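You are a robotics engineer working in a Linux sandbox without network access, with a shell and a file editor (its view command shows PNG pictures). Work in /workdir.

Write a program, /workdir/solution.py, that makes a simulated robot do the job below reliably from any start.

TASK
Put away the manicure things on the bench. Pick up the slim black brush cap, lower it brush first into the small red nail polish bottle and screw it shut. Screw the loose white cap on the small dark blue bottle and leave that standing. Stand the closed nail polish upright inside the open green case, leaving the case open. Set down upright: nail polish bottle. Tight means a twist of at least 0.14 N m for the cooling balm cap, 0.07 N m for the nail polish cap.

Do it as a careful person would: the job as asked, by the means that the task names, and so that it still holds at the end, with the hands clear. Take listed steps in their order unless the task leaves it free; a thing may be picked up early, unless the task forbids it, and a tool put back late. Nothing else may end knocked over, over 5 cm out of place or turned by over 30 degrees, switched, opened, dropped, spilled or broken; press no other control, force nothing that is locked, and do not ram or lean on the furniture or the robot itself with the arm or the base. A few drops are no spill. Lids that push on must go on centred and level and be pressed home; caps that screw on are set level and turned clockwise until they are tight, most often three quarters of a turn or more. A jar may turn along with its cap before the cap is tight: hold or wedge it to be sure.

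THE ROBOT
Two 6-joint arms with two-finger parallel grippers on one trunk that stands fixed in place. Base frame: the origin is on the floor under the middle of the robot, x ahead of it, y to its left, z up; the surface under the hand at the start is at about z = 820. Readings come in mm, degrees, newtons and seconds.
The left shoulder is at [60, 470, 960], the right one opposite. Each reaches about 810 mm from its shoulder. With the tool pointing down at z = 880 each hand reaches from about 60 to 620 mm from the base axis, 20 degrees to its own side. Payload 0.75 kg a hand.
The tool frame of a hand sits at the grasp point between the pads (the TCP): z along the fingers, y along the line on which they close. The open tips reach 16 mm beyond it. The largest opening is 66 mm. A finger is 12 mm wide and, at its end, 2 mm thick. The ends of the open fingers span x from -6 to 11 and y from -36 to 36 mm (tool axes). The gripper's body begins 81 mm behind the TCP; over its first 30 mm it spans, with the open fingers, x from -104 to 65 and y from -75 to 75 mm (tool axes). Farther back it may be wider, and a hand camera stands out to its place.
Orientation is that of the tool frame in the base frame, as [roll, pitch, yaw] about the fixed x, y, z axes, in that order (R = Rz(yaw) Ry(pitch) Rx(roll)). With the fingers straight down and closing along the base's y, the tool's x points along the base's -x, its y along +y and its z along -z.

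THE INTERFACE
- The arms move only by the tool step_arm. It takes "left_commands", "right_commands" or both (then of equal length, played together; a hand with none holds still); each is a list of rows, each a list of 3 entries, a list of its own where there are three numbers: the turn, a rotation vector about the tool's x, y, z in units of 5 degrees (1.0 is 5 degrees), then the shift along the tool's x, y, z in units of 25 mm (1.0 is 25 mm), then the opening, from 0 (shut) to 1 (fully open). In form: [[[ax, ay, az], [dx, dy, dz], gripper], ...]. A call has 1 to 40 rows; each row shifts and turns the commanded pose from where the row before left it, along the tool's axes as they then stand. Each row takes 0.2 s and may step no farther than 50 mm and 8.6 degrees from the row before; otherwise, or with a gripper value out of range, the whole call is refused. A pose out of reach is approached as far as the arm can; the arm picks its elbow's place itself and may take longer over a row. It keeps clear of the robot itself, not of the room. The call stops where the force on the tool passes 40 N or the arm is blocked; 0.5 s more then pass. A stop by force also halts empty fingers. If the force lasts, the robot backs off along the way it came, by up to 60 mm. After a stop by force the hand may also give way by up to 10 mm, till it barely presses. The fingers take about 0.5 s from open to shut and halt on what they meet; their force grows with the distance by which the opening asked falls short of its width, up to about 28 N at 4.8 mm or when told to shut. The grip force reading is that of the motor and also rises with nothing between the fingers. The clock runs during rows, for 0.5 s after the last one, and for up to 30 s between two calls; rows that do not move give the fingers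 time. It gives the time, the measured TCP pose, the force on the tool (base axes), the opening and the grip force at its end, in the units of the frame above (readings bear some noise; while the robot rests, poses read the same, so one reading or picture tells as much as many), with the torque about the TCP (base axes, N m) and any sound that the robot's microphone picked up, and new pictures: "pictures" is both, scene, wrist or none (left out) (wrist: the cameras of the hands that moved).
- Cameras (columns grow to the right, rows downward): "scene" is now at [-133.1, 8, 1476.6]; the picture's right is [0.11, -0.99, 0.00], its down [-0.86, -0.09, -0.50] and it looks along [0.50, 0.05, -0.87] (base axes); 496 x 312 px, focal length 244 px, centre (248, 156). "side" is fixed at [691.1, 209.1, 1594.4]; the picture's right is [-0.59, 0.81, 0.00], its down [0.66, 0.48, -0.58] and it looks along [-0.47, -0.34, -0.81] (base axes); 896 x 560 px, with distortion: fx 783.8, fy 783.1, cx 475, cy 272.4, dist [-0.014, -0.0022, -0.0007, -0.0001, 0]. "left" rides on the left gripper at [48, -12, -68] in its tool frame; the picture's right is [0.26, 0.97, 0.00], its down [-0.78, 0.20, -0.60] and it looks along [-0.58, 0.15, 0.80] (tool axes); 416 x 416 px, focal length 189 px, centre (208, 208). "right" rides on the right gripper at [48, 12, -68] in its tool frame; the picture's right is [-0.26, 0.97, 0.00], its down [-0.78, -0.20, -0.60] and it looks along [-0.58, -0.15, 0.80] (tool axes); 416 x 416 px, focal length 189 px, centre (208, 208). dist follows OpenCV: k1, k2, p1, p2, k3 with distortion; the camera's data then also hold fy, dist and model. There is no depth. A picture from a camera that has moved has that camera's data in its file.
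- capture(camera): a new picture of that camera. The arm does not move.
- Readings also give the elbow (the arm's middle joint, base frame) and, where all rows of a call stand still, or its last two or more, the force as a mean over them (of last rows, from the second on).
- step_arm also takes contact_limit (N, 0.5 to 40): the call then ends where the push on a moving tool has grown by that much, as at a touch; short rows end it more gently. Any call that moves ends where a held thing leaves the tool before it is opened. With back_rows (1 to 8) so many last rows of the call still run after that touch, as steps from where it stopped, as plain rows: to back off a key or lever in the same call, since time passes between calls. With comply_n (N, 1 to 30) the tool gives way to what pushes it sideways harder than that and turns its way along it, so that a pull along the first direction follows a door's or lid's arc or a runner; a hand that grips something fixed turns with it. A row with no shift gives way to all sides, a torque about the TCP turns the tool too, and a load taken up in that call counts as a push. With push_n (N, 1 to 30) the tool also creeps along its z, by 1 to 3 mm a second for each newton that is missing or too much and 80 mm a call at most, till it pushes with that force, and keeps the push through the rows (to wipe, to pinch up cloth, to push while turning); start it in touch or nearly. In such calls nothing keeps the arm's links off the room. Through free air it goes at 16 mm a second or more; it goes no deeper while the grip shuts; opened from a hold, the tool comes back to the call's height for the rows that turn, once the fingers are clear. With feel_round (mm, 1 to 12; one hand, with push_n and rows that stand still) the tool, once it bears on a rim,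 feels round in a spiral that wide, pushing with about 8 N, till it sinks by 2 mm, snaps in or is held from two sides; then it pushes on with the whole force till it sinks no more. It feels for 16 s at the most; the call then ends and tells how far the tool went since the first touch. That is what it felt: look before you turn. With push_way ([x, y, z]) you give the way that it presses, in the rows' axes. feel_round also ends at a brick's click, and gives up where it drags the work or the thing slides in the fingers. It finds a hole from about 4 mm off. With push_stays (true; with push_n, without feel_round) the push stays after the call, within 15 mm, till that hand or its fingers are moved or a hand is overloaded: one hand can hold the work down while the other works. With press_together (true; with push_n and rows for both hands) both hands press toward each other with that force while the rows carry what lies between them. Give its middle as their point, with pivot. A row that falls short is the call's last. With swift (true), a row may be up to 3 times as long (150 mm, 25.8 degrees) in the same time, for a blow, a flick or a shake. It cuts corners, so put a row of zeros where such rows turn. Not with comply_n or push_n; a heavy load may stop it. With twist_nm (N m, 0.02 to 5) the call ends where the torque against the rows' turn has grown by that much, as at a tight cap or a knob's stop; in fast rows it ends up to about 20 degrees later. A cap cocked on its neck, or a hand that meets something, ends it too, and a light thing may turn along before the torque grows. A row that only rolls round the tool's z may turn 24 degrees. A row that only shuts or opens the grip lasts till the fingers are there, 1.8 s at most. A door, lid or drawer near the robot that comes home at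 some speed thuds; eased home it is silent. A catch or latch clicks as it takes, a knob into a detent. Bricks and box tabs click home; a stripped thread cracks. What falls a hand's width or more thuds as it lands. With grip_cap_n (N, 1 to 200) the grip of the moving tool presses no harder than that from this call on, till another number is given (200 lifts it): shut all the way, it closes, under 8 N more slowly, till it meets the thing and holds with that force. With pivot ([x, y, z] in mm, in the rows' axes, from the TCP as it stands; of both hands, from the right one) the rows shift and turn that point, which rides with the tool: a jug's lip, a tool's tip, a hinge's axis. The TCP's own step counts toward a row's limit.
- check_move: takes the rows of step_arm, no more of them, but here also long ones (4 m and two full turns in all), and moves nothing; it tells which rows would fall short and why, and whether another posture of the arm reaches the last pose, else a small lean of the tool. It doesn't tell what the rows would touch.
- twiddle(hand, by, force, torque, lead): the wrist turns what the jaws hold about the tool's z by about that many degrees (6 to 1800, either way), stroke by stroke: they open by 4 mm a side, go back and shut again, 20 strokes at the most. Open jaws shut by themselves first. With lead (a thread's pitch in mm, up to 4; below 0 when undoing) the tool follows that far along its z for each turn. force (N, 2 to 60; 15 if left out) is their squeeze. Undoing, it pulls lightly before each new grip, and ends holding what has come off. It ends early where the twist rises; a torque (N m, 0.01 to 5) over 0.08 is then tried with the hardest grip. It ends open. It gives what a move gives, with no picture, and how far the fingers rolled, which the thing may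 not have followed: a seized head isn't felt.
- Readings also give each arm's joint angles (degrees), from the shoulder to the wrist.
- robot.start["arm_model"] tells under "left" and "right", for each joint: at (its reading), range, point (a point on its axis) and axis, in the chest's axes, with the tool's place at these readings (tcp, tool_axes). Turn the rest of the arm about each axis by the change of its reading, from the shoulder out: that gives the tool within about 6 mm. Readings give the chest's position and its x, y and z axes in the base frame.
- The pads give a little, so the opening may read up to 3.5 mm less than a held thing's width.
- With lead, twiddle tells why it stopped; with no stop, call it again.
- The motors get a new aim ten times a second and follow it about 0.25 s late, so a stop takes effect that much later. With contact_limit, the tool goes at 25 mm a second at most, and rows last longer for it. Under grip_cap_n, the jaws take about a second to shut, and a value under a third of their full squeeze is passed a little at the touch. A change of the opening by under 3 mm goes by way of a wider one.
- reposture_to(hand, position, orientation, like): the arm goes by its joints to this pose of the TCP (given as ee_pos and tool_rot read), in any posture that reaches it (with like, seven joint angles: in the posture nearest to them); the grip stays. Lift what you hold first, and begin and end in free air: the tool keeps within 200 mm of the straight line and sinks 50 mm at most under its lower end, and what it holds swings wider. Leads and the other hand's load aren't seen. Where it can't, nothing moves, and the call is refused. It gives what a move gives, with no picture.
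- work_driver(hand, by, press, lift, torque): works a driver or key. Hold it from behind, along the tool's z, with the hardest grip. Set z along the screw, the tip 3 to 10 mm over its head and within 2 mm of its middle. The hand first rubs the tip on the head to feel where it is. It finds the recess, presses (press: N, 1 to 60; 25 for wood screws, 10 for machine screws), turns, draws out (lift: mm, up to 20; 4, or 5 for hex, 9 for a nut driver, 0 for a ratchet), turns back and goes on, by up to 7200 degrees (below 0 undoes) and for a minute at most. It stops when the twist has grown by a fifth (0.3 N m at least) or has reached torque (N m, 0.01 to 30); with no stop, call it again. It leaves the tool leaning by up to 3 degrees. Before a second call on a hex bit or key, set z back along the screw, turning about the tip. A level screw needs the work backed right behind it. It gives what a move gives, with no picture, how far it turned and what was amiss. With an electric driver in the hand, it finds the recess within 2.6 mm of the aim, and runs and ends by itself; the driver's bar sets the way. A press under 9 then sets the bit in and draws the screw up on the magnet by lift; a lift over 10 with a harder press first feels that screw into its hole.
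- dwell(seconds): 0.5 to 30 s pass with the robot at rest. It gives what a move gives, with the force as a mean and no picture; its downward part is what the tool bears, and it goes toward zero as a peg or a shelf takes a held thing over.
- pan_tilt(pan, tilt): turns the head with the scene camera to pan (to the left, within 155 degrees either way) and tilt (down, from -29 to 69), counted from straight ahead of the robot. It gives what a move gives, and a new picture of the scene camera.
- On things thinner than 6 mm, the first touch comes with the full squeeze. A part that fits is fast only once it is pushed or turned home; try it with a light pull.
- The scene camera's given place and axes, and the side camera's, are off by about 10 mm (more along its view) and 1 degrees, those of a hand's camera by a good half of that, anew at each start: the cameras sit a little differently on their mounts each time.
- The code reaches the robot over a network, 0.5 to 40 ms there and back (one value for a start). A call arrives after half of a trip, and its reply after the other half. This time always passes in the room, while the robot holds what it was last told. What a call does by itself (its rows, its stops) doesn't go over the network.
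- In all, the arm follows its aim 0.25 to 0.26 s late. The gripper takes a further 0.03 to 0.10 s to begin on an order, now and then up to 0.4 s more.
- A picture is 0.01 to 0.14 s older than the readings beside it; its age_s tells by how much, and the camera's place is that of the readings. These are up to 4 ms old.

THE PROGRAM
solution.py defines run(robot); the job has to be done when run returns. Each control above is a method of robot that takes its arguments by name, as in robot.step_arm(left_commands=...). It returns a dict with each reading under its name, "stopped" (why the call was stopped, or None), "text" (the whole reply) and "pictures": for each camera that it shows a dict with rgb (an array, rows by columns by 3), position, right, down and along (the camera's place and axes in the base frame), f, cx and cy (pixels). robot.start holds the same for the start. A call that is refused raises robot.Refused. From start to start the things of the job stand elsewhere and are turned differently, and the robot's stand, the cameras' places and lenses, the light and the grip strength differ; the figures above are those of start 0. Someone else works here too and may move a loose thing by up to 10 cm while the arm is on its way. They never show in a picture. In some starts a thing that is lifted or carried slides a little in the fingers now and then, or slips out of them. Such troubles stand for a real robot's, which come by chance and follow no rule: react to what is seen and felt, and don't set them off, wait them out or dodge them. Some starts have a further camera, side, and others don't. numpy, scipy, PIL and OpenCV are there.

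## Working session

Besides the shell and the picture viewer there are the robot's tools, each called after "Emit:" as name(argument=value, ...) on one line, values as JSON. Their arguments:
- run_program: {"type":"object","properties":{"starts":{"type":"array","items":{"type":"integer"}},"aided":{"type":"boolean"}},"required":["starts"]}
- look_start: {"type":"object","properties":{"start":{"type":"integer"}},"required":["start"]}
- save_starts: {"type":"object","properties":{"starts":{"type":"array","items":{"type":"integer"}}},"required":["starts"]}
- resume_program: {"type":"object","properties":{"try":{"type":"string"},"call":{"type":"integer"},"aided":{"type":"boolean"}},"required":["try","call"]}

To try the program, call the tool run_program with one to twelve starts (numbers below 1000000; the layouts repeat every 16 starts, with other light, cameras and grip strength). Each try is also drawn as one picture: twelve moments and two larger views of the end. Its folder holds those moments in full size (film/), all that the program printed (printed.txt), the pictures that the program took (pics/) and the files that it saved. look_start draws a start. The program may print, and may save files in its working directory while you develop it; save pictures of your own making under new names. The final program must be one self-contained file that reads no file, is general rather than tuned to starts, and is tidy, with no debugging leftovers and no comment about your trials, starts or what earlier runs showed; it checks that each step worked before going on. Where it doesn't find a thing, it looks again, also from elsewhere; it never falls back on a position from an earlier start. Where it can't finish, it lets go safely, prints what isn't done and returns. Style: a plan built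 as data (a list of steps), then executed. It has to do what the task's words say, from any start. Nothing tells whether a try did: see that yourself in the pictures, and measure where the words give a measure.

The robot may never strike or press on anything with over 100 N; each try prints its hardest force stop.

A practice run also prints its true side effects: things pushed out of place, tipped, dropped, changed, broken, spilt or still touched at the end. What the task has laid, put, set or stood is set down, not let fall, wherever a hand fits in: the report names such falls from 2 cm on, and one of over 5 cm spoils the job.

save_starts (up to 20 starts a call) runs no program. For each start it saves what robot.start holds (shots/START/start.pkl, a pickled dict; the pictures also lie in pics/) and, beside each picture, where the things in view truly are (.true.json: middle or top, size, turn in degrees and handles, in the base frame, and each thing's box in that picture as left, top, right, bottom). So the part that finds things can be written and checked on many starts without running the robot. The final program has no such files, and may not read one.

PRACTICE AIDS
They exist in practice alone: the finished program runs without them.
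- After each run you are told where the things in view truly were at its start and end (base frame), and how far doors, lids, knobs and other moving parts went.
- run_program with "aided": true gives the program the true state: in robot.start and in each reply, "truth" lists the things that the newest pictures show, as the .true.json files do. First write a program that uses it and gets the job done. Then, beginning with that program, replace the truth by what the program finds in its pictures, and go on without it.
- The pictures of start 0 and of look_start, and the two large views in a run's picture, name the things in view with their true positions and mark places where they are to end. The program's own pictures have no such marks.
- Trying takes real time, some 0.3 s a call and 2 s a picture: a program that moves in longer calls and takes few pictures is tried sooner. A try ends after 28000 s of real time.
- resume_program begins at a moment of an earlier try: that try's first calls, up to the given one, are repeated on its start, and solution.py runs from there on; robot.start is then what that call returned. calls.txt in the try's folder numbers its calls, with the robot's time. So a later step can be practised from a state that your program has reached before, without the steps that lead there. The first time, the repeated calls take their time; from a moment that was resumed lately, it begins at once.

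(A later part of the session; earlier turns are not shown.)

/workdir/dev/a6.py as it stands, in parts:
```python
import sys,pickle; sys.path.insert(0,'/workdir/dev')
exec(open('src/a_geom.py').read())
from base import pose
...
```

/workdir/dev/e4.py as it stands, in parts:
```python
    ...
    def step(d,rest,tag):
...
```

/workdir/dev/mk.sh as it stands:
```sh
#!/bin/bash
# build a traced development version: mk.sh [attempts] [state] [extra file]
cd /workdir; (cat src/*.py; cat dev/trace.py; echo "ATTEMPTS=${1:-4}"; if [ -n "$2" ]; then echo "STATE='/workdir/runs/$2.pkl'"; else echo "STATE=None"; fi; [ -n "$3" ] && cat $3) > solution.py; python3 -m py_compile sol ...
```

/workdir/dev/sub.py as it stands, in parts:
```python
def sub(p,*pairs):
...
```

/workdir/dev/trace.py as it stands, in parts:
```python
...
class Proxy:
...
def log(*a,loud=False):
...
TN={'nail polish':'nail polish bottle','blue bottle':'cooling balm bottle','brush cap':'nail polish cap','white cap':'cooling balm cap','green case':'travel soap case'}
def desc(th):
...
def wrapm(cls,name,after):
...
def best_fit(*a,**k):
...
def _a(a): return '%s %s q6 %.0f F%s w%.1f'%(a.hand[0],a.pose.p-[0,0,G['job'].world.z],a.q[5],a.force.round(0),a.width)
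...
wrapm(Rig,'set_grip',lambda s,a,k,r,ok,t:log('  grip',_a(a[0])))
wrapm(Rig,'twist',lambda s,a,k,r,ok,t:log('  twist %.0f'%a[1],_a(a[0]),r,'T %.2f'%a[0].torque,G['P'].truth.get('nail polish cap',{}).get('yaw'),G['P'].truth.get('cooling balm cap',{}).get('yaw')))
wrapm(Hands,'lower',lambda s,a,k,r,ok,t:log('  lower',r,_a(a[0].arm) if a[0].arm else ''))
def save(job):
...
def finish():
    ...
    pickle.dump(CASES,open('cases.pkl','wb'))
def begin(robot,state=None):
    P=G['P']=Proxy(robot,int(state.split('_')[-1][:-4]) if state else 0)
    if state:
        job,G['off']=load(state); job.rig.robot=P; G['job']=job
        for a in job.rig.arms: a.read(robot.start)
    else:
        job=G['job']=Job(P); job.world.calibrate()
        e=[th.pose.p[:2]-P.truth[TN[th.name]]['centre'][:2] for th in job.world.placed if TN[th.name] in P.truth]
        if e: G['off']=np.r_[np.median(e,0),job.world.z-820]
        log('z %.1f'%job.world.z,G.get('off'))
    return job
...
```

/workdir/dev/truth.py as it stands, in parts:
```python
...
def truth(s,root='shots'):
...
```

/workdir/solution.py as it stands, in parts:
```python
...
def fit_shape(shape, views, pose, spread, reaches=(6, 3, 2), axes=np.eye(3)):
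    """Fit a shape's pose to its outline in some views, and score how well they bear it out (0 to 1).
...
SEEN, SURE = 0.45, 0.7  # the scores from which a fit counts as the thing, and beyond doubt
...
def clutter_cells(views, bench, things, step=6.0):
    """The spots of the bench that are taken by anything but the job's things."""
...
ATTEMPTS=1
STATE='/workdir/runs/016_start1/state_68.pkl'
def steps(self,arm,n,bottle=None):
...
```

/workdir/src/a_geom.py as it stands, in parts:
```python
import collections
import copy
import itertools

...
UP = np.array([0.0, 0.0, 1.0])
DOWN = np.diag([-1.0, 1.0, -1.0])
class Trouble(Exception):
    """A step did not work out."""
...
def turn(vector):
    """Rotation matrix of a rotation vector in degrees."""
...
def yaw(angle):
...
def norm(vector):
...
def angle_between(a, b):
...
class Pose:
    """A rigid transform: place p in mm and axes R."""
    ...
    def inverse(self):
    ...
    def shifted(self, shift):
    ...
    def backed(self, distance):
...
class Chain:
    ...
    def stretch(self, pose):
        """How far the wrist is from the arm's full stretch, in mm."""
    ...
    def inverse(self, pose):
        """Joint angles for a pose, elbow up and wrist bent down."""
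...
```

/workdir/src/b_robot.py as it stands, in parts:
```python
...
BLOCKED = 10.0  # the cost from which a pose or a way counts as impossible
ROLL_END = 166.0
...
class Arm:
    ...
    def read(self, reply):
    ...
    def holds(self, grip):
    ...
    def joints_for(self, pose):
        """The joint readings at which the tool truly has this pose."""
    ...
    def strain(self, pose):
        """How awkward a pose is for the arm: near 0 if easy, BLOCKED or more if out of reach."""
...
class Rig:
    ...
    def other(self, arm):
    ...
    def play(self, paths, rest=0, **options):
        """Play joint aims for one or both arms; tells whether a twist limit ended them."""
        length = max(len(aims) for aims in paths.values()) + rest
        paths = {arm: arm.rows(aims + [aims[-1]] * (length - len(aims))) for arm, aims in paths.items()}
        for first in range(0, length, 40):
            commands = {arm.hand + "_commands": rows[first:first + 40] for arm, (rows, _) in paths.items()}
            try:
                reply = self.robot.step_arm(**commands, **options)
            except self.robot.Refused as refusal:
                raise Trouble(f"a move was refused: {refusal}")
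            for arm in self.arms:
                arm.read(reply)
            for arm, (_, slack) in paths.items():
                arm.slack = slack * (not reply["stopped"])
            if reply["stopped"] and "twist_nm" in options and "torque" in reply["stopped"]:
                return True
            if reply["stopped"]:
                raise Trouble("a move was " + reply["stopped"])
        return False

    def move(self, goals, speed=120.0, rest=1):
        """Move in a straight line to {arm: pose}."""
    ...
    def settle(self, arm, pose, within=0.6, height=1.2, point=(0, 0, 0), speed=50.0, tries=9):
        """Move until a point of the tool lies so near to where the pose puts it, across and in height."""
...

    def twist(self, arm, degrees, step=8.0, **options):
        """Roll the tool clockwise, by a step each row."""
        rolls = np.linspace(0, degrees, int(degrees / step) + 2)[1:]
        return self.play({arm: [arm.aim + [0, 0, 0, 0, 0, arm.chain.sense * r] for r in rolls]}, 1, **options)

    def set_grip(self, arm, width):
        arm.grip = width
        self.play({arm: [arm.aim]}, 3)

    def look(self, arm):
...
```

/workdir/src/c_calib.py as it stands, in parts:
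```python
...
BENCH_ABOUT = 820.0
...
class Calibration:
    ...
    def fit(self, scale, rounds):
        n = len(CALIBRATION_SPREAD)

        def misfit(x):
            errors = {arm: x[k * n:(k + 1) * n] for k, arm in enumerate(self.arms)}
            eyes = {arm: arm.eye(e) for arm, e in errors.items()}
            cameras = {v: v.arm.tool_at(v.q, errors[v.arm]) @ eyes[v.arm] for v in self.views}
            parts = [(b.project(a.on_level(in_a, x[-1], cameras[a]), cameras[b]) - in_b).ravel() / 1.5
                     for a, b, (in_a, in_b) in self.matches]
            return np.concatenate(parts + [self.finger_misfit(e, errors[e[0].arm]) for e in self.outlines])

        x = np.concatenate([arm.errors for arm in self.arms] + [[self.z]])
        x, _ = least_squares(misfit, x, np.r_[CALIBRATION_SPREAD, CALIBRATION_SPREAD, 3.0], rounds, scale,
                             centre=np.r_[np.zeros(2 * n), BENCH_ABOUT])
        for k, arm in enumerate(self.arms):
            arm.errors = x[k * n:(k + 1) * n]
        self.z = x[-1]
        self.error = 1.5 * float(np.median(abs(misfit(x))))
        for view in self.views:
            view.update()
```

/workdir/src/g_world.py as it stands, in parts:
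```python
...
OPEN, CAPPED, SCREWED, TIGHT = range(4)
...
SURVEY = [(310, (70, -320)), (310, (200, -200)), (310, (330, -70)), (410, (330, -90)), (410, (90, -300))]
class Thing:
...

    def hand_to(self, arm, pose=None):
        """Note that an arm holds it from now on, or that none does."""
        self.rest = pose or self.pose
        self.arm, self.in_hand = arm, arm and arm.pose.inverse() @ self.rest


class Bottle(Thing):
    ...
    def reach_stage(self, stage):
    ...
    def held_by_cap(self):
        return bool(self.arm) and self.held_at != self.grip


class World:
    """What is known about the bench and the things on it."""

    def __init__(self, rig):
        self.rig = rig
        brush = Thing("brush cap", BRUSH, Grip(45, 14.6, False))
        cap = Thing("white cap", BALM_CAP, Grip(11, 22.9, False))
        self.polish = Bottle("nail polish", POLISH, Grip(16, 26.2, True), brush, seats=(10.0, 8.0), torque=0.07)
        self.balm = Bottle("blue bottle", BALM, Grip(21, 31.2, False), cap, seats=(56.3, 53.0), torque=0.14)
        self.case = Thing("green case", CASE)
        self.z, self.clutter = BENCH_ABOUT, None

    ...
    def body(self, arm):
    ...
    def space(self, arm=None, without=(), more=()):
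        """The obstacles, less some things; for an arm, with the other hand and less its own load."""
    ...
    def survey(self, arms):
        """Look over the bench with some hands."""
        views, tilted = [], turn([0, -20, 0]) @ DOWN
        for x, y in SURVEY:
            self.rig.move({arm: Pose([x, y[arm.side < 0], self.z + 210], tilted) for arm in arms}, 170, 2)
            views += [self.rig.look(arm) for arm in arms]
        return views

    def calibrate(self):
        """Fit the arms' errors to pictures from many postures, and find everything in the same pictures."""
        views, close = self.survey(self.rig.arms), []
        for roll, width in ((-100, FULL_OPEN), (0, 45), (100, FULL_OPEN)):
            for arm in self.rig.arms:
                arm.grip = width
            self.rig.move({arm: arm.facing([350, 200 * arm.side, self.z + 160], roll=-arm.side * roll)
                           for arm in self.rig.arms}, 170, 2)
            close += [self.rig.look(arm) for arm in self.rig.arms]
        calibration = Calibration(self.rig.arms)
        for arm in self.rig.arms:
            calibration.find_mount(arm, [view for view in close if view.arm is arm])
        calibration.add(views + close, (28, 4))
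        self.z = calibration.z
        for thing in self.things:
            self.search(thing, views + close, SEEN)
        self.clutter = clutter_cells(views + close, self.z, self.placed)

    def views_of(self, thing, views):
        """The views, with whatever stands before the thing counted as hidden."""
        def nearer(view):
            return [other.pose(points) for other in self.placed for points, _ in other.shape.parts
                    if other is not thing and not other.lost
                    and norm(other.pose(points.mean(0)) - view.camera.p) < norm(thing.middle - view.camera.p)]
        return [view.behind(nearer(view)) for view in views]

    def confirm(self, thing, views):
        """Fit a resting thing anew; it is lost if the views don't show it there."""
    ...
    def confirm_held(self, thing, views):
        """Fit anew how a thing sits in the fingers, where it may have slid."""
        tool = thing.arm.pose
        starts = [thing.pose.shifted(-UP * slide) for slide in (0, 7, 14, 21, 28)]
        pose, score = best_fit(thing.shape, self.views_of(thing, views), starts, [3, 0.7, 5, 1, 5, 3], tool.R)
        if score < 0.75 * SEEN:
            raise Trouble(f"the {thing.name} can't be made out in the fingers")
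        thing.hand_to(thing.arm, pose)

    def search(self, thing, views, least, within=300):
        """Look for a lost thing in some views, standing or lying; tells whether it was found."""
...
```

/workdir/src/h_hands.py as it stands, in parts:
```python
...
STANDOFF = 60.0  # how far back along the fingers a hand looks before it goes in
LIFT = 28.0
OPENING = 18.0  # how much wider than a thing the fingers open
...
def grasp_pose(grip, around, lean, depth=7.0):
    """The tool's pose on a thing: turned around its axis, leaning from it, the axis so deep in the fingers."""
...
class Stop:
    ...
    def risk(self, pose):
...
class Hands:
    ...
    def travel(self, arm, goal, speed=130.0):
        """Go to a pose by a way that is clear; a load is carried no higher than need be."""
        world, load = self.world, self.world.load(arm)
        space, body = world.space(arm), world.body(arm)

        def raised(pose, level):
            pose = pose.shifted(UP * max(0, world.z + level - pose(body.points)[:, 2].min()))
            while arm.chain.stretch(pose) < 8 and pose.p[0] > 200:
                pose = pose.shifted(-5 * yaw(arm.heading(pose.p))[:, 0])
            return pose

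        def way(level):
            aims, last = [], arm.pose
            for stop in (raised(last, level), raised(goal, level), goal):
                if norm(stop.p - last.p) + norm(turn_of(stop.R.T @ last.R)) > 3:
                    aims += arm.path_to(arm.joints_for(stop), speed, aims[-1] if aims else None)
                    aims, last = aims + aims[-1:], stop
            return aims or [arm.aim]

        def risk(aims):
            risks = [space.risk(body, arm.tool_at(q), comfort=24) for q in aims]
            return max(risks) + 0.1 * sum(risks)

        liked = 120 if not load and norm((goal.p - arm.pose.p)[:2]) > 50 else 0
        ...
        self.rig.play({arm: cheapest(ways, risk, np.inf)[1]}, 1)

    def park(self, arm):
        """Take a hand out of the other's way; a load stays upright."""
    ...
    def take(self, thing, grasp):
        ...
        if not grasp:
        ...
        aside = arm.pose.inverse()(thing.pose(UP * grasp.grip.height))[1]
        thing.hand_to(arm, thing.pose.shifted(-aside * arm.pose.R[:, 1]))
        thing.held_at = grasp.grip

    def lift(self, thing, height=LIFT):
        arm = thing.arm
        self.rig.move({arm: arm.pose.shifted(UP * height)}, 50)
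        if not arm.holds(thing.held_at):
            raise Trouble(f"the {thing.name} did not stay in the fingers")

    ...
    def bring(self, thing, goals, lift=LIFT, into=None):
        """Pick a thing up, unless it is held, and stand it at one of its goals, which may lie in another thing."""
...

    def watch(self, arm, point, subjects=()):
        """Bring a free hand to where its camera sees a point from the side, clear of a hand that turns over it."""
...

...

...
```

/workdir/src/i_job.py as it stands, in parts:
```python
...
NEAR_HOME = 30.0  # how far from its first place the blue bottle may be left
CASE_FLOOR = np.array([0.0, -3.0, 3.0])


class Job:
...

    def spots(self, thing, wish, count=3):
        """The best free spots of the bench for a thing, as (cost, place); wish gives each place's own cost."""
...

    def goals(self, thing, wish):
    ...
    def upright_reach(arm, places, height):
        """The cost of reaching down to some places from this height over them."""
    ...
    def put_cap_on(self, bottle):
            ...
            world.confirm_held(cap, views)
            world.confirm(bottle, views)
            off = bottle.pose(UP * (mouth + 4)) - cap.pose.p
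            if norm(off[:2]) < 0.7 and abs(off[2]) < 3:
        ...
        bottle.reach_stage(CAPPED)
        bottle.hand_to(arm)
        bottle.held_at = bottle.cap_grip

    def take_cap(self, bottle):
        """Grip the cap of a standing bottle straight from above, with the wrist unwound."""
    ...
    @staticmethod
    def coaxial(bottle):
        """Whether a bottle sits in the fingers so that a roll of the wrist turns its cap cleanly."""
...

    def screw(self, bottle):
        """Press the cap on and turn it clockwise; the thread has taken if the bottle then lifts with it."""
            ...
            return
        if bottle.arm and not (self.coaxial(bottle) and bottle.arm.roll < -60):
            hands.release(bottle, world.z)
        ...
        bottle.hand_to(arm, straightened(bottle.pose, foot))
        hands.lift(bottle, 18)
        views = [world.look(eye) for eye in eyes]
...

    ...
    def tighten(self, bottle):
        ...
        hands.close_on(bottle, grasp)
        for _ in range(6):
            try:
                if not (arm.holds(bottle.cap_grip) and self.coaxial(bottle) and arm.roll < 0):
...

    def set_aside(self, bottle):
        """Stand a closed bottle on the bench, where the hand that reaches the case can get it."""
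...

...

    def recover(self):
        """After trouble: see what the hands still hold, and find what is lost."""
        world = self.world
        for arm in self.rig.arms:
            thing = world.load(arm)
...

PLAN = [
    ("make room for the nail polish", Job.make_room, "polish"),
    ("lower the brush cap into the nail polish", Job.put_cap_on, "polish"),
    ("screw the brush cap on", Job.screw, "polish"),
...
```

```bash
cd /workdir/dev; python3 - <<'EOF'
from sub import sub
sub('src/a_geom.py',('import collections\n','import collections\nimport contextlib\n'))
sub('src/c_calib.py',('        self.error = 1.5 * float(np.median(abs(misfit(x))))\n',''))
sub('src/g_world.py',
 ('''    def hand_to(self, arm, pose=None):
        """Note that an arm holds it from now on, or that none does."""
        self.rest = pose or self.pose
''','''    def hand_to(self, arm, pose=None, grip=None):
        """Note that an arm holds it from now on, or that none does."""
        self.rest, self.held_at = pose or self.pose, grip or self.held_at
'''),
 ('''        return bool(self.arm) and self.held_at != self.grip

''','''        return bool(self.arm) and self.held_at != self.grip

    @property
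    def held_crosswise(self):
        return bool(self.arm) and abs(self.in_hand.R[2, 2]) < 0.35

'''),
 ('self.z, self.clutter = BENCH_ABOUT, None','self.z, self.clutter, self.surveys = BENCH_ABOUT, None, 0'),
 (('''        """Look over the bench with some hands."""''','''            views += [self.rig.look(arm) for arm in arms]'''),
 '''        """Look over the bench with some hands, each time from other places."""
        views, tilted = [], turn([0, -20, 0]) @ DOWN
        shift = yaw(137 * self.surveys)[:, 0] * 30 * bool(self.surveys)
        self.surveys += 1
        for x, y in SURVEY:
            self.rig.move({arm: Pose(shift + [x, y[arm.side < 0], self.z + 210], tilted) for arm in arms}, 170, 2)
'''),
 (('''        for thing in self.things:
            self.search(thing, views + close, SEEN)''','''    def views_of'''),
 '''        views += close
        for _ in range(3):
            if all([self.search(thing, views, SEEN) for thing in self.things if thing.lost]):
                self.clutter = clutter_cells(views, self.z, self.things)
                return
            views += self.survey(self.rig.arms)
        raise Trouble("not all the things are to be seen")

'''),
 ('''        tool = thing.arm.pose
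        starts = [thing.pose.shifted(-UP * slide) for slide in (0, 7, 14, 21, 28)]
        pose, score = best_fit(thing.shape, self.views_of(thing, views), starts, [3, 0.7, 5, 1, 5, 3], tool.R)
        if score < 0.75 * SEEN:
            raise Trouble(f"the {thing.name} can't be made out in the fingers")
''','''        tool, views = thing.arm.pose, self.views_of(thing, views)
        starts = [thing.pose.shifted(-UP * slide) for slide in (0, 7, 14, 21, 28)]
        pose, score = best_fit(thing.shape, views, starts, [3, 0.7, 5, 1, 5, 3], tool.R)
        if score < 0.75 * SEEN:
            raise Trouble(f"the {thing.name} can't be made out in the fingers")
        if abs((pose(thing.shape.middle) - thing.middle) @ tool.R[:, 2]) < 2.8:
            pose = fit_shape(thing.shape, views, thing.pose, [3, 0.7, 0, 1, 5, 3], (7, 4, 2), tool.R)[0]
'''))
sub('src/h_hands.py',
 ('while arm.chain.stretch(pose) < 8 and','while arm.chain.stretch(pose) < 14 and'),
 ('''        space, body = world.space(arm), world.body(arm)

''','''        space, body = world.space(arm), world.body(arm)
        if space.risk(body, arm.pose) >= BLOCKED:
            self.rig.move({arm: arm.pose.shifted(UP * LIFT) if load else arm.pose.backed(STANDOFF)}, 50)

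'''),
 ('''        thing.hand_to(arm, thing.pose.shifted(-aside * arm.pose.R[:, 1]))
        thing.held_at = grasp.grip
''','''        thing.hand_to(arm, thing.pose.shifted(-aside * arm.pose.R[:, 1]), grasp.grip)
'''),
 ('''        self.rig.move({arm: arm.pose.shifted(UP * height)}, 50)
        if not''','''        self.rig.settle(arm, arm.pose.shifted(UP * height), 9, 5, tries=3)
        if not'''),
 ('''    def watch(self''','''    def let_go(self, arm):
        """Lower what a hand holds to the bench, wherever it is, and open the fingers."""
        thing = self.world.load(arm)
        drop = thing.pose(thing.shape.points)[:, 2].min() - self.world.z
        with contextlib.suppress(Trouble):
            self.rig.settle(arm, arm.pose.shifted(-UP * drop), 5, 2, speed=25, tries=4)
        thing.hand_to(None)
        self.rig.set_grip(arm, thing.held_at.width + OPENING)

    def watch(self'''))
sub('src/i_job.py',
 ('''CASE_FLOOR = np.array([0.0, -3.0, 3.0])
''','''CASE_FLOOR = np.array([0.0, -3.0, 3.0])
IDLE_TORQUE = 0.06  # what the wrist reads while it turns freely
'''),
 ('''    def spots(self''','''    def calibrate(self):
        if self.world.clutter is None:
            self.world.calibrate()

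    def spots(self'''),
 ('''            world.confirm(bottle, views)
''','''            world.confirm(bottle, views[:1])
'''),
 ('''        bottle.hand_to(arm)
        bottle.held_at = bottle.cap_grip

    def take_cap''','''        bottle.hand_to(arm, grip=bottle.cap_grip)

    def take_cap'''),
 (('''    def coaxial(bottle):''','''    def screw'''),
 '''    def coaxial(bottle, arm):
        """Whether a hand holds a bottle's cap so that a roll of the wrist turns it cleanly."""
        held = arm.pose.inverse() @ bottle.pose
        pad = held(UP * bottle.cap_grip.height) - [0, 0, 7]
        return (arm.grip == 0 and arm.width > bottle.cap_grip.width - 2.5 and norm(pad[:2]) < 3
                and abs(pad[2]) < 5 and angle_between(held.R[:, 2], -UP) < 5)

'''),
 ('self.coaxial(bottle) and bottle.arm.roll','self.coaxial(bottle, bottle.arm) and bottle.arm.roll'),
 ('hands.lift(bottle, 18)','hands.lift(bottle, 20)'),
 (('''        for _ in range(6):
            try:''','''    def set_aside'''),
 '''        bottle.hand_to(holder, grip=bottle.grip)
        for _ in range(4):
            if not (self.coaxial(bottle, arm) and arm.roll < 70):
                self.regrip(bottle)
            if self.turn_tight(bottle, arm):
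                bottle.reach_stage(TIGHT)
                break
        self.hand_back(bottle)
        if bottle.stage < TIGHT:
            raise Trouble(f"the {bottle.cap.name} did not get tight")

    def turn_tight(self, bottle, arm):
        """Turn a cap in small steps until the torque is twice what is asked, or the fingers slip above that asked.

        The joint sticks and slips, so the torque is a mean over some steps. A cap that slips
        wanders out of the fingers, so the turning ends when they close in.
        """
        width, torques, slipping = arm.width, [], 0
        while arm.roll < ROLL_END - 2 and arm.width > width - 1.2 and len(torques) < 60:
            self.rig.twist(arm, 2, rest=0)
            torques.append(arm.torque - IDLE_TORQUE)
            load = sum(torques[-6:]) / 6 / bottle.torque
            slipping += load > 1.2
            if load > 2.1 or slipping > 18:
                return True
        return False

    def regrip(self, bottle):
        """While one hand holds a bottle crosswise, the other takes its cap anew with the wrist unwound."""
        rig, holder, arm = self.rig, bottle.arm, self.rig.other(bottle.arm)
        rig.set_grip(arm, bottle.cap_grip.width + OPENING)
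        rig.move({arm: arm.pose.backed(25)}, 50)
        tools = [grasp_pose(bottle.cap_grip, around, 0) for around in range(0, 360, 10)]
        tool = min(tools, key=lambda tool: arm.strain(bottle.pose @ tool) * 30
                   + arm.chain.sense * arm.joints_for(bottle.pose @ tool)[5])
        rig.move({arm: (bottle.pose @ tool).backed(25)})
        self.world.confirm_held(bottle, [self.world.look(arm), self.world.look(holder)])
        rig.settle(arm, bottle.pose @ tool)
        rig.set_grip(arm, 0)
        if abs(arm.width - bottle.cap_grip.width) > 3.5:
            raise Trouble(f"the fingers missed the {bottle.cap.name}")

    def hand_back(self, bottle):
        """The hand on the cap takes the bottle over from the one that holds it crosswise."""
        holder, arm = bottle.arm, self.rig.other(bottle.arm)
        if holder.holds(bottle.grip) and (arm.grip > 0 or arm.width < bottle.cap_grip.width - 2.5):
            self.regrip(bottle)
        bottle.hand_to(arm, grip=bottle.cap_grip)
        self.rig.set_grip(holder, bottle.grip.width + OPENING)
        self.rig.move({holder: holder.pose.backed(STANDOFF)}, 70)

'''),
 ('''    def recover(self):
        """After trouble: see what the hands still hold, and find what is lost."""
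        world = self.world
''','''    def take_stock(self):
        """See what the hands still hold, and find what is lost."""
        world = self.world
        for bottle in (world.polish, world.balm):
            if bottle.held_crosswise:
                self.hand_back(bottle)
'''),
 (('''

PLAN = [''',''),'''
    def clear_hands(self):
        """Set down whatever is still held, and take both hands away."""
        for arm in self.rig.arms:
            thing = self.world.load(arm)
            if thing:
                with contextlib.suppress(Trouble):
                    self.hands.bring(thing, self.goals(thing, lambda places: self.upright_reach(arm, places, 130)))
            if self.world.load(arm):
                self.hands.let_go(arm)
        for arm in self.rig.arms:
            self.hands.park(arm)
'''))
sub('src/b_robot.py',
 ('''        """Play joint aims for one or both arms; tells whether a twist limit ended them."""''','''        """Play joint aims for one or both arms."""'''),
 ('''            if reply["stopped"] and "twist_nm" in options and "torque" in reply["stopped"]:
                return True
''',''),
 ('''reply["stopped"])
        return False
''','''reply["stopped"])
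'''),
 (('''    def twist(self''','''    def set_grip'''),'''    def twist(self, arm, degrees, rest=1, **options):
        """Roll the tool clockwise."""
        rolls = np.linspace(0, degrees, int(degrees / 8) + 2)[1:]
        self.play({arm: [arm.aim + [0, 0, 0, 0, 0, arm.chain.sense * roll] for roll in rolls]}, rest, **options)

'''))
open('/workdir/src/j_plan.py','w').write('''

# ------------------------------------------------------------------ the plan

TRIES_A_STEP, TRIES_IN_ALL = 6, 20

# Each step: what it does, the method that does it, and the bottles that it is about.
PLAN = [
    ("look over the bench", Job.calibrate),
    ("find the things", Job.take_stock),
    ("make room for the nail polish", Job.make_room, "polish"),
    ("lower the brush cap into the nail polish", Job.put_cap_on, "polish"),
    ("screw the brush cap on", Job.screw, "polish"),
    ("tighten the brush cap", Job.tighten, "polish"),
    ("set the nail polish down", Job.set_aside, "polish"),
    ("make room for the blue bottle", Job.make_room, "balm"),
    ("put the white cap on the blue bottle", Job.put_cap_on, "balm"),
    ("screw the white cap on", Job.screw, "balm"),
    ("tighten the white cap", Job.tighten, "balm"),
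    ("leave the blue bottle standing in its place", Job.put_back, "balm"),
    ("stand the nail polish in the case", Job.stow, "polish"),
    ("take the hands away", Job.clear_hands),
]


def carry_out(job, plan):
    """Go through a plan, from its top again after any trouble; gives the steps that are left undone."""
    failures, done = collections.Counter(), 0
    while sum(failures.values()) < TRIES_IN_ALL and max(failures.values(), default=0) < TRIES_A_STEP:
        for index, (words, step, *bottles) in enumerate(plan):
            try:
                step(job, *[getattr(job.world, name) for name in bottles])
            except Trouble as trouble:
                print(f"Could not {words}: {trouble}.")
                failures[index] += 1
                done = index if bottles else done
                break
        else:
            return []
    return plan[done:-1]


def run(robot):
    job = Job(robot)
    undone = carry_out(job, PLAN)
    if undone and job.world.clutter is not None:
        with contextlib.suppress(Trouble):
            job.clear_hands()
    print("Not done: " + "; ".join(step[0] for step in undone) + "." if undone else "The job is done.")
''')
sub('dev/trace.py',
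 (("wrapm(Rig,'twist'","wrapm(Hands,'lower'"),
 '''def _tw(s,a,k,r,ok,t):
    if a[1]>2: log('  twist %.0f'%a[1],_a(a[0]),'T %.2f'%a[0].torque)
    else: G.setdefault('tq',[]).append('%.0f'%(100*a[0].torque))
wrapm(Rig,'twist',_tw)
wrapm(Job,'turn_tight',lambda s,a,k,r,ok,t:log('  tight',r,_a(a[1]),' '.join(G.pop('tq',[])),[G['P'].truth.get(TN[x.name],{}).get('yaw') for x in (a[0],a[0].cap)]))
wrapm(Job,'screw',lambda s,a,k,r,ok,t:G['n0']!=G['P'].n and log('  screwed',G['scores'][-2:],desc(a[0])))
'''),
 (("def begin(robot",""),
 '''def _cal(s,a,k,r,ok,t):
    P=G['P']; e=[th.pose.p[:2]-P.truth[TN[th.name]]['centre'][:2] for th in s.placed if TN[th.name] in P.truth]
    if e: G['off']=np.r_[np.median(e,0),s.z-820]
    log('z %.1f'%s.z,G.get('off'),'%.0fs'%t)
wrapm(World,'calibrate',_cal)
def traced(words,step):
    def g(job,*a):
        G['n0']=G['P'].n; G['words']=words
        if G.get('saved')!=G['P'].n and job.world.clutter is not None: save(job); G['saved']=G['P'].n
        try: step(job,*a)
        except Trouble as t: log('TROUBLE',words,':',t); raise
        finally:
            if G['n0']!=G['P'].n: log('== (from %d)'%G['n0'],words)
    return g
PLAN=[(w,traced(w,s),*b) for w,s,*b in PLAN]
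_run=run; _Job=Job
def run(robot):
    global Job,TRIES_IN_ALL
    TRIES_IN_ALL=ATTEMPTS
    P=G['P']=Proxy(robot,int(STATE.split('_')[-1][:-4]) if STATE else 0)
    def make(r):
        global Job
        Job=_Job
        if STATE:
            job,G['off']=load(STATE); job.rig.robot=P
            for a in job.rig.arms: a.read(robot.start)
        else: job=Job(P)
        G['job']=job; return job
    Job=make
    try: _run(P)
    except Exception: log(traceback.format_exc()[-700:],loud=True)
    finally: finish()
'''))
EOF
cd ..; grep -n "held_at =" src/*.py; dev/mk.sh 8; python3 -m pyflakes solution.py 2>/dev/null | head
```

```text
src/g_world.py:20:        self.home = self.rest = self.arm = self.in_hand = self.held_at = None
src/g_world.py:41:        self.rest, self.held_at = pose or self.pose, grip or self.held_at
```

Emit:
run_program(starts=[1,2,3,4], aided=true)

```text
start 1: the program ran to its end; ended at 366 s after 267 calls; force stops 0; side effects: none; picture: runs/019_start1/film.png
truly, at the start (base frame, mm): nail polish bottle middle [363.0, -170.0, 837.0], turned -97.0 degrees; cooling balm bottle middle [465.0, 43.0, 854.0], turned 151.0 degrees; travel soap case top [366.0, 170.0, 823.0], turned 77.0 degrees; travel soap case lid middle [315.0, 181.0, 887.0], turned to 120.0 degrees (shut 0.0, open 140.0); travel soap case middle [366.0, 170.0, 838.0], turned 77.0 degrees; cooling balm cap middle [390.0, 0.0, 829.0], turned -90.0 degrees; nail polish cap middle [450.0, -200.0, 850.0], turned -90.0 degrees; hand soap pump middle [604.0, 250.0, 975.0], slid to -0.0 (shut 0.0, open 12.0); hand soap bottle middle [615.0, 250.0, 886.0], turned -90.0 degrees; lipstick cap middle [590.0, -270.0, 871.0], turned -90.0 degrees; mouthwash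 cap middle [605.0, 370.0, 982.0], turned -90.0 degrees; wax pot middle [640.0, -72.0, 864.0], turned -110.0 degrees; lipstick middle [590.0, -270.0, 853.0], turned -90.0 degrees; gel nail tip middle [690.0, 117.0, 849.0], turned -90.0 degrees; gel nail tip middle [690.0, 136.0, 849.0], turned -90.0 degrees; gel nail tip middle [690.0, 155.0, 849.0], turned -90.0 degrees
truly, at the end (base frame, mm): nail polish bottle middle [370.0, 170.0, 841.0], turned -121.0 degrees; cooling balm bottle middle [467.0, 44.0, 854.0], turned -139.0 degrees; travel soap case top [366.0, 170.0, 823.0], turned 77.0 degrees; travel soap case lid middle [315.0, 181.0, 887.0], turned to 120.1 degrees (shut 0.0, open 140.0); nail polish cap middle [370.0, 170.0, 862.0], turned -109.0 degrees; travel soap case middle [366.0, 170.0, 838.0], turned 77.0 degrees; mouthwash cap middle [605.0, 370.0, 982.0], turned -90.0 degrees; mouthwash bottle middle [605.0, 370.0, 904.0], turned -90.0 degrees; hand soap pump middle [604.0, 250.0, 975.0], slid to -0.0 (shut 0.0, open 12.0); towel tongs middle [572.0, -455.0, 828.0], turned -90.0 degrees; lipstick cap middle [590.0, -270.0, 871.0], turned -90.0 degrees; lipstick middle [590.0, -270.0, 853.0], turned -90.0 degrees; sprung arm of the tongs middle [599.0, -470.0, 828.0], turned to 12.0 degrees (shut 0.0, open 12.0); toothbrush middle [575.0, 534.0, 827.0], turned -86.0 degrees; hand soap bottle middle [615.0, 250.0, 886.0], turned -90.0 degrees; cooling balm cap middle [467.0, 44.0, 882.0], turned -110.0 degrees
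truly, parts that move: travel soap case lid turns from 0 (shut) to 140 (open) degrees: 120 at the start, 120 to 120.1 on the way, 120.1 at the end; hand soap pump slides from 0 (shut) to 12 (open) mm: -0 at the start, -0 to -0 on the way, -0 at the end; sprung arm of the tongs turns from 0 (shut) to 12 (open) degrees: 12 at the start, 12 to 12 on the way, 12 at the end; middle bench drawer slides from 0 (shut) to 400 (open) mm: 0 at the start, 0 to 0 on the way, 0 at the end; toothbrush key slides from 0 (shut) to 3 (open) mm: -0 at the start, -0 to -0 on the way, -0 at the end; right bench drawer slides from 0 (shut) to 400 (open) mm: 0 at the start, 0 to 0 on the way, 0 at the end; wax warmer dial turns from 0 (shut) to 180 (open) degrees: 0 at the start, 0 to 0 on the way, 0 at the end
The job is done.

start 2: the program ran to its end; ended at 364 s after 278 calls; force stops 0; side effects: none; picture: runs/019_start2/film.png
truly, at the start (base frame, mm): nail polish bottle middle [434.0, -89.0, 837.0], turned 98.0 degrees; cooling balm bottle middle [484.0, -51.0, 854.0], turned -102.0 degrees; travel soap case top [477.0, 217.0, 823.0], turned -65.0 degrees; cooling balm cap middle [390.0, 0.0, 829.0], turned -90.0 degrees; nail polish cap middle [450.0, -200.0, 850.0], turned -90.0 degrees; travel soap case middle [477.0, 217.0, 838.0], turned -65.0 degrees; travel soap case lid middle [524.0, 239.0, 887.0], turned to 120.0 degrees (shut 0.0, open 140.0); hand soap pump middle [604.0, 250.0, 975.0], slid to -0.0 (shut 0.0, open 12.0); lipstick cap middle [590.0, -270.0, 871.0], turned -90.0 degrees; lipstick middle [590.0, -270.0, 853.0], turned -90.0 degrees; makeup sponge middle [605.0, -200.0, 834.0]; hand soap bottle middle [615.0, 250.0,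 886.0], turned -90.0 degrees; mouthwash cap middle [605.0, 370.0, 982.0], turned -90.0 degrees
truly, at the end (base frame, mm): nail polish bottle middle [475.0, 217.0, 841.0], turned -147.0 degrees; cooling balm bottle middle [484.0, -52.0, 854.0], turned 127.0 degrees; travel soap case top [477.0, 217.0, 823.0], turned -66.0 degrees; nail polish cap middle [475.0, 217.0, 862.0], turned 24.0 degrees; travel soap case lid middle [524.0, 239.0, 887.0], turned to 120.1 degrees (shut 0.0, open 140.0); travel soap case middle [477.0, 217.0, 838.0], turned -66.0 degrees; mouthwash cap middle [605.0, 370.0, 982.0], turned -90.0 degrees; mouthwash bottle middle [605.0, 370.0, 904.0], turned -90.0 degrees; hand soap pump middle [604.0, 250.0, 975.0], slid to -0.0 (shut 0.0, open 12.0); towel tongs middle [572.0, -455.0, 828.0], turned -90.0 degrees; lipstick cap middle [590.0, -270.0, 871.0], turned -90.0 degrees; lipstick middle [590.0, -270.0, 853.0], turned -90.0 degrees; sprung arm of the tongs middle [599.0, -470.0, 828.0], turned to 12.0 degrees (shut 0.0, open 12.0); toothbrush middle [575.0, 534.0, 827.0], turned -86.0 degrees; hand soap bottle middle [615.0, 250.0, 886.0], turned -90.0 degrees; cooling balm cap middle [484.0, -52.0, 882.0], turned 35.0 degrees
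truly, parts that move: travel soap case lid turns from 0 (shut) to 140 (open) degrees: 120 at the start, 120 to 120.1 on the way, 120.1 at the end; hand soap pump slides from 0 (shut) to 12 (open) mm: -0 at the start, -0 to -0 on the way, -0 at the end; sprung arm of the tongs turns from 0 (shut) to 12 (open) degrees: 12 at the start, 12 to 12 on the way, 12 at the end; middle bench drawer slides from 0 (shut) to 400 (open) mm: 0 at the start, 0 to 0 on the way, 0 at the end; toothbrush key slides from 0 (shut) to 3 (open) mm: -0 at the start, -0 to -0 on the way, -0 at the end; right bench drawer slides from 0 (shut) to 400 (open) mm: 0 at the start, 0 to 0 on the way, 0 at the end; wax warmer dial turns from 0 (shut) to 180 (open) degrees: 0 at the start, 0 to 0 on the way, 0 at the end
The job is done.

start 3: the program ran to its end; ended at 346 s after 237 calls; force stops 0; side effects: none; picture: runs/019_start3/film.png
truly, at the start (base frame, mm): nail polish bottle middle [456.0, 37.0, 837.0], turned 172.0 degrees; cooling balm bottle middle [394.0, -43.0, 854.0], turned 140.0 degrees; travel soap case top [362.0, 250.0, 823.0], turned -97.0 degrees; nail polish cap middle [400.0, -200.0, 850.0], turned -90.0 degrees; cooling balm cap middle [340.0, 0.0, 829.0], turned -90.0 degrees; travel soap case lid middle [414.0, 244.0, 887.0], turned to 120.0 degrees (shut 0.0, open 140.0); travel soap case middle [362.0, 250.0, 838.0], turned -97.0 degrees; lipstick cap middle [540.0, -270.0, 871.0], turned -90.0 degrees; makeup sponge middle [555.0, -200.0, 834.0]; lipstick middle [540.0, -270.0, 853.0], turned -90.0 degrees; hand soap pump middle [554.0, 250.0, 975.0], slid to -0.0 (shut 0.0, open 12.0); wax pot middle [590.0, -72.0, 864.0], turned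 -110.0 degrees; hand soap bottle middle [565.0, 250.0, 886.0], turned -90.0 degrees; mouthwash cap middle [555.0, 370.0, 982.0], turned -90.0 degrees; face cream lid middle [680.0, -220.0, 866.0], turned -90.0 degrees; towel tongs middle [522.0, -455.0, 828.0], turned -90.0 degrees
truly, at the end (base frame, mm): nail polish bottle middle [362.0, 250.0, 841.0], turned -106.0 degrees; cooling balm bottle middle [394.0, -37.0, 854.0], turned -33.0 degrees; travel soap case top [362.0, 250.0, 823.0], turned -97.0 degrees; nail polish cap middle [362.0, 250.0, 862.0], turned -52.0 degrees; travel soap case lid middle [414.0, 243.0, 887.0], turned to 120.1 degrees (shut 0.0, open 140.0); travel soap case middle [362.0, 250.0, 838.0], turned -97.0 degrees; mouthwash cap middle [555.0, 370.0, 982.0], turned -90.0 degrees; mouthwash bottle middle [555.0, 370.0, 904.0], turned -90.0 degrees; hand soap pump middle [554.0, 250.0, 975.0], slid to -0.0 (shut 0.0, open 12.0); towel tongs middle [522.0, -455.0, 828.0], turned -90.0 degrees; lipstick cap middle [540.0, -270.0, 871.0], turned -90.0 degrees; lipstick middle [540.0, -270.0, 853.0], turned -90.0 degrees; sprung arm of the tongs middle [548.0, -470.0, 828.0], turned to 12.0 degrees (shut 0.0, open 12.0); hand soap bottle middle [565.0, 250.0, 886.0], turned -90.0 degrees; toothbrush middle [525.0, 534.0, 827.0], turned -86.0 degrees; makeup sponge middle [555.0, -200.0, 834.0]
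truly, parts that move: travel soap case lid turns from 0 (shut) to 140 (open) degrees: 120 at the start, 120 to 120.1 on the way, 120.1 at the end; hand soap pump slides from 0 (shut) to 12 (open) mm: -0 at the start, -0 to -0 on the way, -0 at the end; sprung arm of the tongs turns from 0 (shut) to 12 (open) degrees: 12 at the start, 12 to 12 on the way, 12 at the end; toothbrush key slides from 0 (shut) to 3 (open) mm: -0 at the start, -0 to -0 on the way, -0 at the end; middle bench drawer slides from 0 (shut) to 400 (open) mm: 0 at the start, 0 to 0 on the way, 0 at the end; right bench drawer slides from 0 (shut) to 400 (open) mm: 0 at the start, 0 to 0 on the way, 0 at the end; wax warmer dial turns from 0 (shut) to 180 (open) degrees: 0 at the start, 0 to 0 on the way, 0 at the end
The job is done.

start 4: the program ran to its end; ended at 72 s after 53 calls; force stops 0; side effects: bench polish tipped; picture: runs/019_start4/film.png
truly, at the start (base frame, mm): nail polish bottle middle [462.0, -155.0, 837.0], turned 57.0 degrees; cooling balm bottle middle [391.0, -80.0, 854.0], turned 12.0 degrees; travel soap case top [395.0, 282.0, 823.0], turned -165.0 degrees; travel soap case lid middle [408.0, 232.0, 887.0], turned to 120.0 degrees (shut 0.0, open 140.0); nail polish cap middle [450.0, -200.0, 850.0], turned -90.0 degrees; cooling balm cap middle [390.0, 0.0, 829.0], turned -90.0 degrees; travel soap case middle [395.0, 282.0, 838.0], turned -165.0 degrees; hand soap pump middle [604.0, 250.0, 975.0], slid to -0.0 (shut 0.0, open 12.0); hand soap bottle middle [615.0, 250.0, 886.0], turned -90.0 degrees; lipstick cap middle [590.0, -270.0, 871.0], turned -90.0 degrees; lipstick middle [590.0, -270.0, 853.0], turned -90.0 degrees; mouthwash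 cap middle [605.0, 370.0, 982.0], turned -90.0 degrees; makeup sponge middle [605.0, -200.0, 834.0]; mouthwash bottle middle [605.0, 370.0, 904.0], turned -90.0 degrees; gel nail tip middle [690.0, 136.0, 849.0], turned -90.0 degrees; gel nail tip middle [690.0, 117.0, 849.0], turned -90.0 degrees
truly, at the end (base frame, mm): nail polish bottle middle [428.0, -143.0, 833.0], turned 111.0 degrees; cooling balm bottle middle [391.0, -80.0, 854.0], turned 12.0 degrees; travel soap case top [395.0, 282.0, 823.0], turned -165.0 degrees; travel soap case lid middle [408.0, 232.0, 887.0], turned to 120.0 degrees (shut 0.0, open 140.0); travel soap case middle [395.0, 282.0, 838.0], turned -165.0 degrees; nail polish cap middle [450.0, -200.0, 850.0], turned -90.0 degrees; mouthwash cap middle [605.0, 370.0, 982.0], turned -90.0 degrees; mouthwash bottle middle [605.0, 370.0, 904.0], turned -90.0 degrees; hand soap pump middle [604.0, 250.0, 975.0], slid to -0.0 (shut 0.0, open 12.0); towel tongs middle [572.0, -455.0, 828.0], turned -90.0 degrees; lipstick cap middle [590.0, -270.0, 871.0], turned -90.0 degrees; lipstick middle [590.0, -270.0, 853.0], turned -90.0 degrees; sprung arm of the tongs middle [599.0, -470.0, 828.0], turned to 12.0 degrees (shut 0.0, open 12.0); toothbrush middle [575.0, 534.0, 827.0], turned -86.0 degrees; hand soap bottle middle [615.0, 250.0, 886.0], turned -90.0 degrees; makeup sponge middle [605.0, -200.0, 834.0]
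truly, parts that move: travel soap case lid turns from 0 (shut) to 140 (open) degrees: 120 at the start, 120 to 120 on the way, 120 at the end; hand soap pump slides from 0 (shut) to 12 (open) mm: -0 at the start, -0 to -0 on the way, -0 at the end; sprung arm of the tongs turns from 0 (shut) to 12 (open) degrees: 12 at the start, 12 to 12 on the way, 12 at the end; right bench drawer slides from 0 (shut) to 400 (open) mm: 0 at the start, 0 to 0 on the way, 0 at the end; middle bench drawer slides from 0 (shut) to 400 (open) mm: 0 at the start, 0 to 0 on the way, 0 at the end; toothbrush key slides from 0 (shut) to 3 (open) mm: -0 at the start, -0 to -0 on the way, -0 at the end; wax warmer dial turns from 0 (shut) to 180 (open) degrees: 0 at the start, 0 to 0 on the way, 0 at the end
Could not make room for the nail polish: a move was stopped in row 23 (right hand): the held thing left the tool; the commanded pose is now the measured one.
Could not make room for the nail polish: no hand can get at the nail polish.
Could not make room for the nail polish: no hand can get at the nail polish.
Could not make room for the nail polish: no hand can get at the nail polish.
Could not make room for the nail polish: no hand can get at the nail polish.
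Could not make room for the nail polish: no hand can get at the nail polish.
Not done: make room for the nail polish; lower the brush cap into the nail polish; screw the brush cap on; tighten the brush cap; set the nail polish down; make room for the blue bottle; put the white cap on the blue bottle; screw the white cap on; tighten the white cap; leave the blue bottle standing in its place; stand the nail polish in the case.
```

```bash
cd /workdir; cut -c1-160 runs/019_start4/log.txt | sed -n '6,26p'; grep -hE "tight (True|False)|screwed" runs/019_start[123]/log.txt | cut -c1-260
```

```text
[24 23s] z 821.1 [-0.8 -0.8  1.1] 4s
[24 23s] == (from 0) look over the bench
[24 23s]  plan nail polish 0.14 right lean0 q6 159 h16 0.8s
[25 32s]   travel l [290.7 379.8 203.1] q6 -2 F[11. -6.  4.] w66.0 off [ 0.7 -0.2  3.1] 0.0s
[26 36s]   travel r [ 461.7 -154.4   84.5] q6 159 F[ 0. -0.  4.] w44.1 off [0.6 1.4 1.5] 0.0s
[27 36s]  fit 0.83 nail polish [ 460.7 -155.4    0. ] tilt0.0 | err[-0.5  0.4  0.8] tilt0 yaw57.0 
[28 36s]   settle r [ 461.2 -155.    83.4] q6 156 F[8. 8. 1.] w44.1 off [0.5 0.3 0.4]
[29 38s]   settle r [ 459.6 -155.9   32.5] q6 156 F[4. 3. 5.] w44.1 off [-1.1 -0.5  0.5]
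[30 39s]   settle r [ 460.7 -155.1   23.3] q6 156 F[2. 2. 5.] w44.1 off [0.  0.2 0.3]
[31 40s]   grip r [ 460.8 -155.1   22.5] q6 156 F[1. 1. 6.] w24.5
[33 43s]   settle r [ 461.1 -155.5   51.5] q6 156 F[18. 14. -2.] w24.5 off [ 0.3 -0.4  1. ]
[34 48s] STOP stopped in row 23 (right hand): the held thing left the tool; the commanded pose is now the measured one
[34 48s]   travel r [ 387.1 -161.2   53.2] q6 1 F[14. 12. -3.] w0.1 off [ 2.3 -1.   2.7] 0.1s
[34 48s] TROUBLE make room for the nail polish : a move was stopped in row 23 (right hand): the held thing left the tool; the commanded pose is now the measured
[34 48s] == (from 24) make room for the nail polish
[36 53s]   travel r [ 291.7 -379.6  204.4] q6 -4 F[9. 5. 3.] w0.1 off [1.7 0.4 4.4] 0.0s
[51 65s]  search True 10 nail polish [ 411.2 -150.1   13.1] tilt90.0 | err[0.5 0.4 0.1] tilt92 yaw111.0
[51 65s] == (from 34) find the things
[51 65s]  plan nail polish 10.00 None 0.0s
[51 65s] TROUBLE make room for the nail polish : no hand can get at the nail polish
[51 65s]  plan nail polish 10.00 None 0.0s
[99 131s]   tight True r [356.9 -77.5 111.2] q6 -143 F[-5. -3. -0.] w14.0 13 9 6 21 30 26 27 26 [1.0, 10.0]
[215 289s]   tight True l [360.2  85.  148.6] q6 118 F[ 6. -4. -3.] w20.9 21 15 25 25 28 32 27 29 39 29 31 41 33 31 33 29 31 20 8 29 16 24 43 21 32 37 [83.0, 125.0]
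[107 133s]   tight True r [358.   18.  100.1] q6 -148 F[ 4.  2. -5.] w13.9 24 8 11 7 10 2 22 32 16 39 12 24 [-133.0, 37.0]
[218 281s]   tight True r [357.9 -86.2 117.3] q6 -128 F[ 4.  1. -4.] w21.6 10 6 8 32 9 31 34 36 23 25 17 24 26 31 31 37 41 65 [101.0, 0.0]
[118 164s]   tight True r [354.2 -81.1 144.2] q6 -143 F[ 1.  4. -5.] w14.2 6 4 29 8 12 9 22 10 28 14 41 21 [-10.0, 32.0]
[207 292s]   tight True r [356.8 -35.5 108.8] q6 -120 F[ 9.  7. -3.] w21.9 29 18 35 16 15 20 21 20 27 23 23 25 35 34 30 40 71 [-15.0, 119.0]
```

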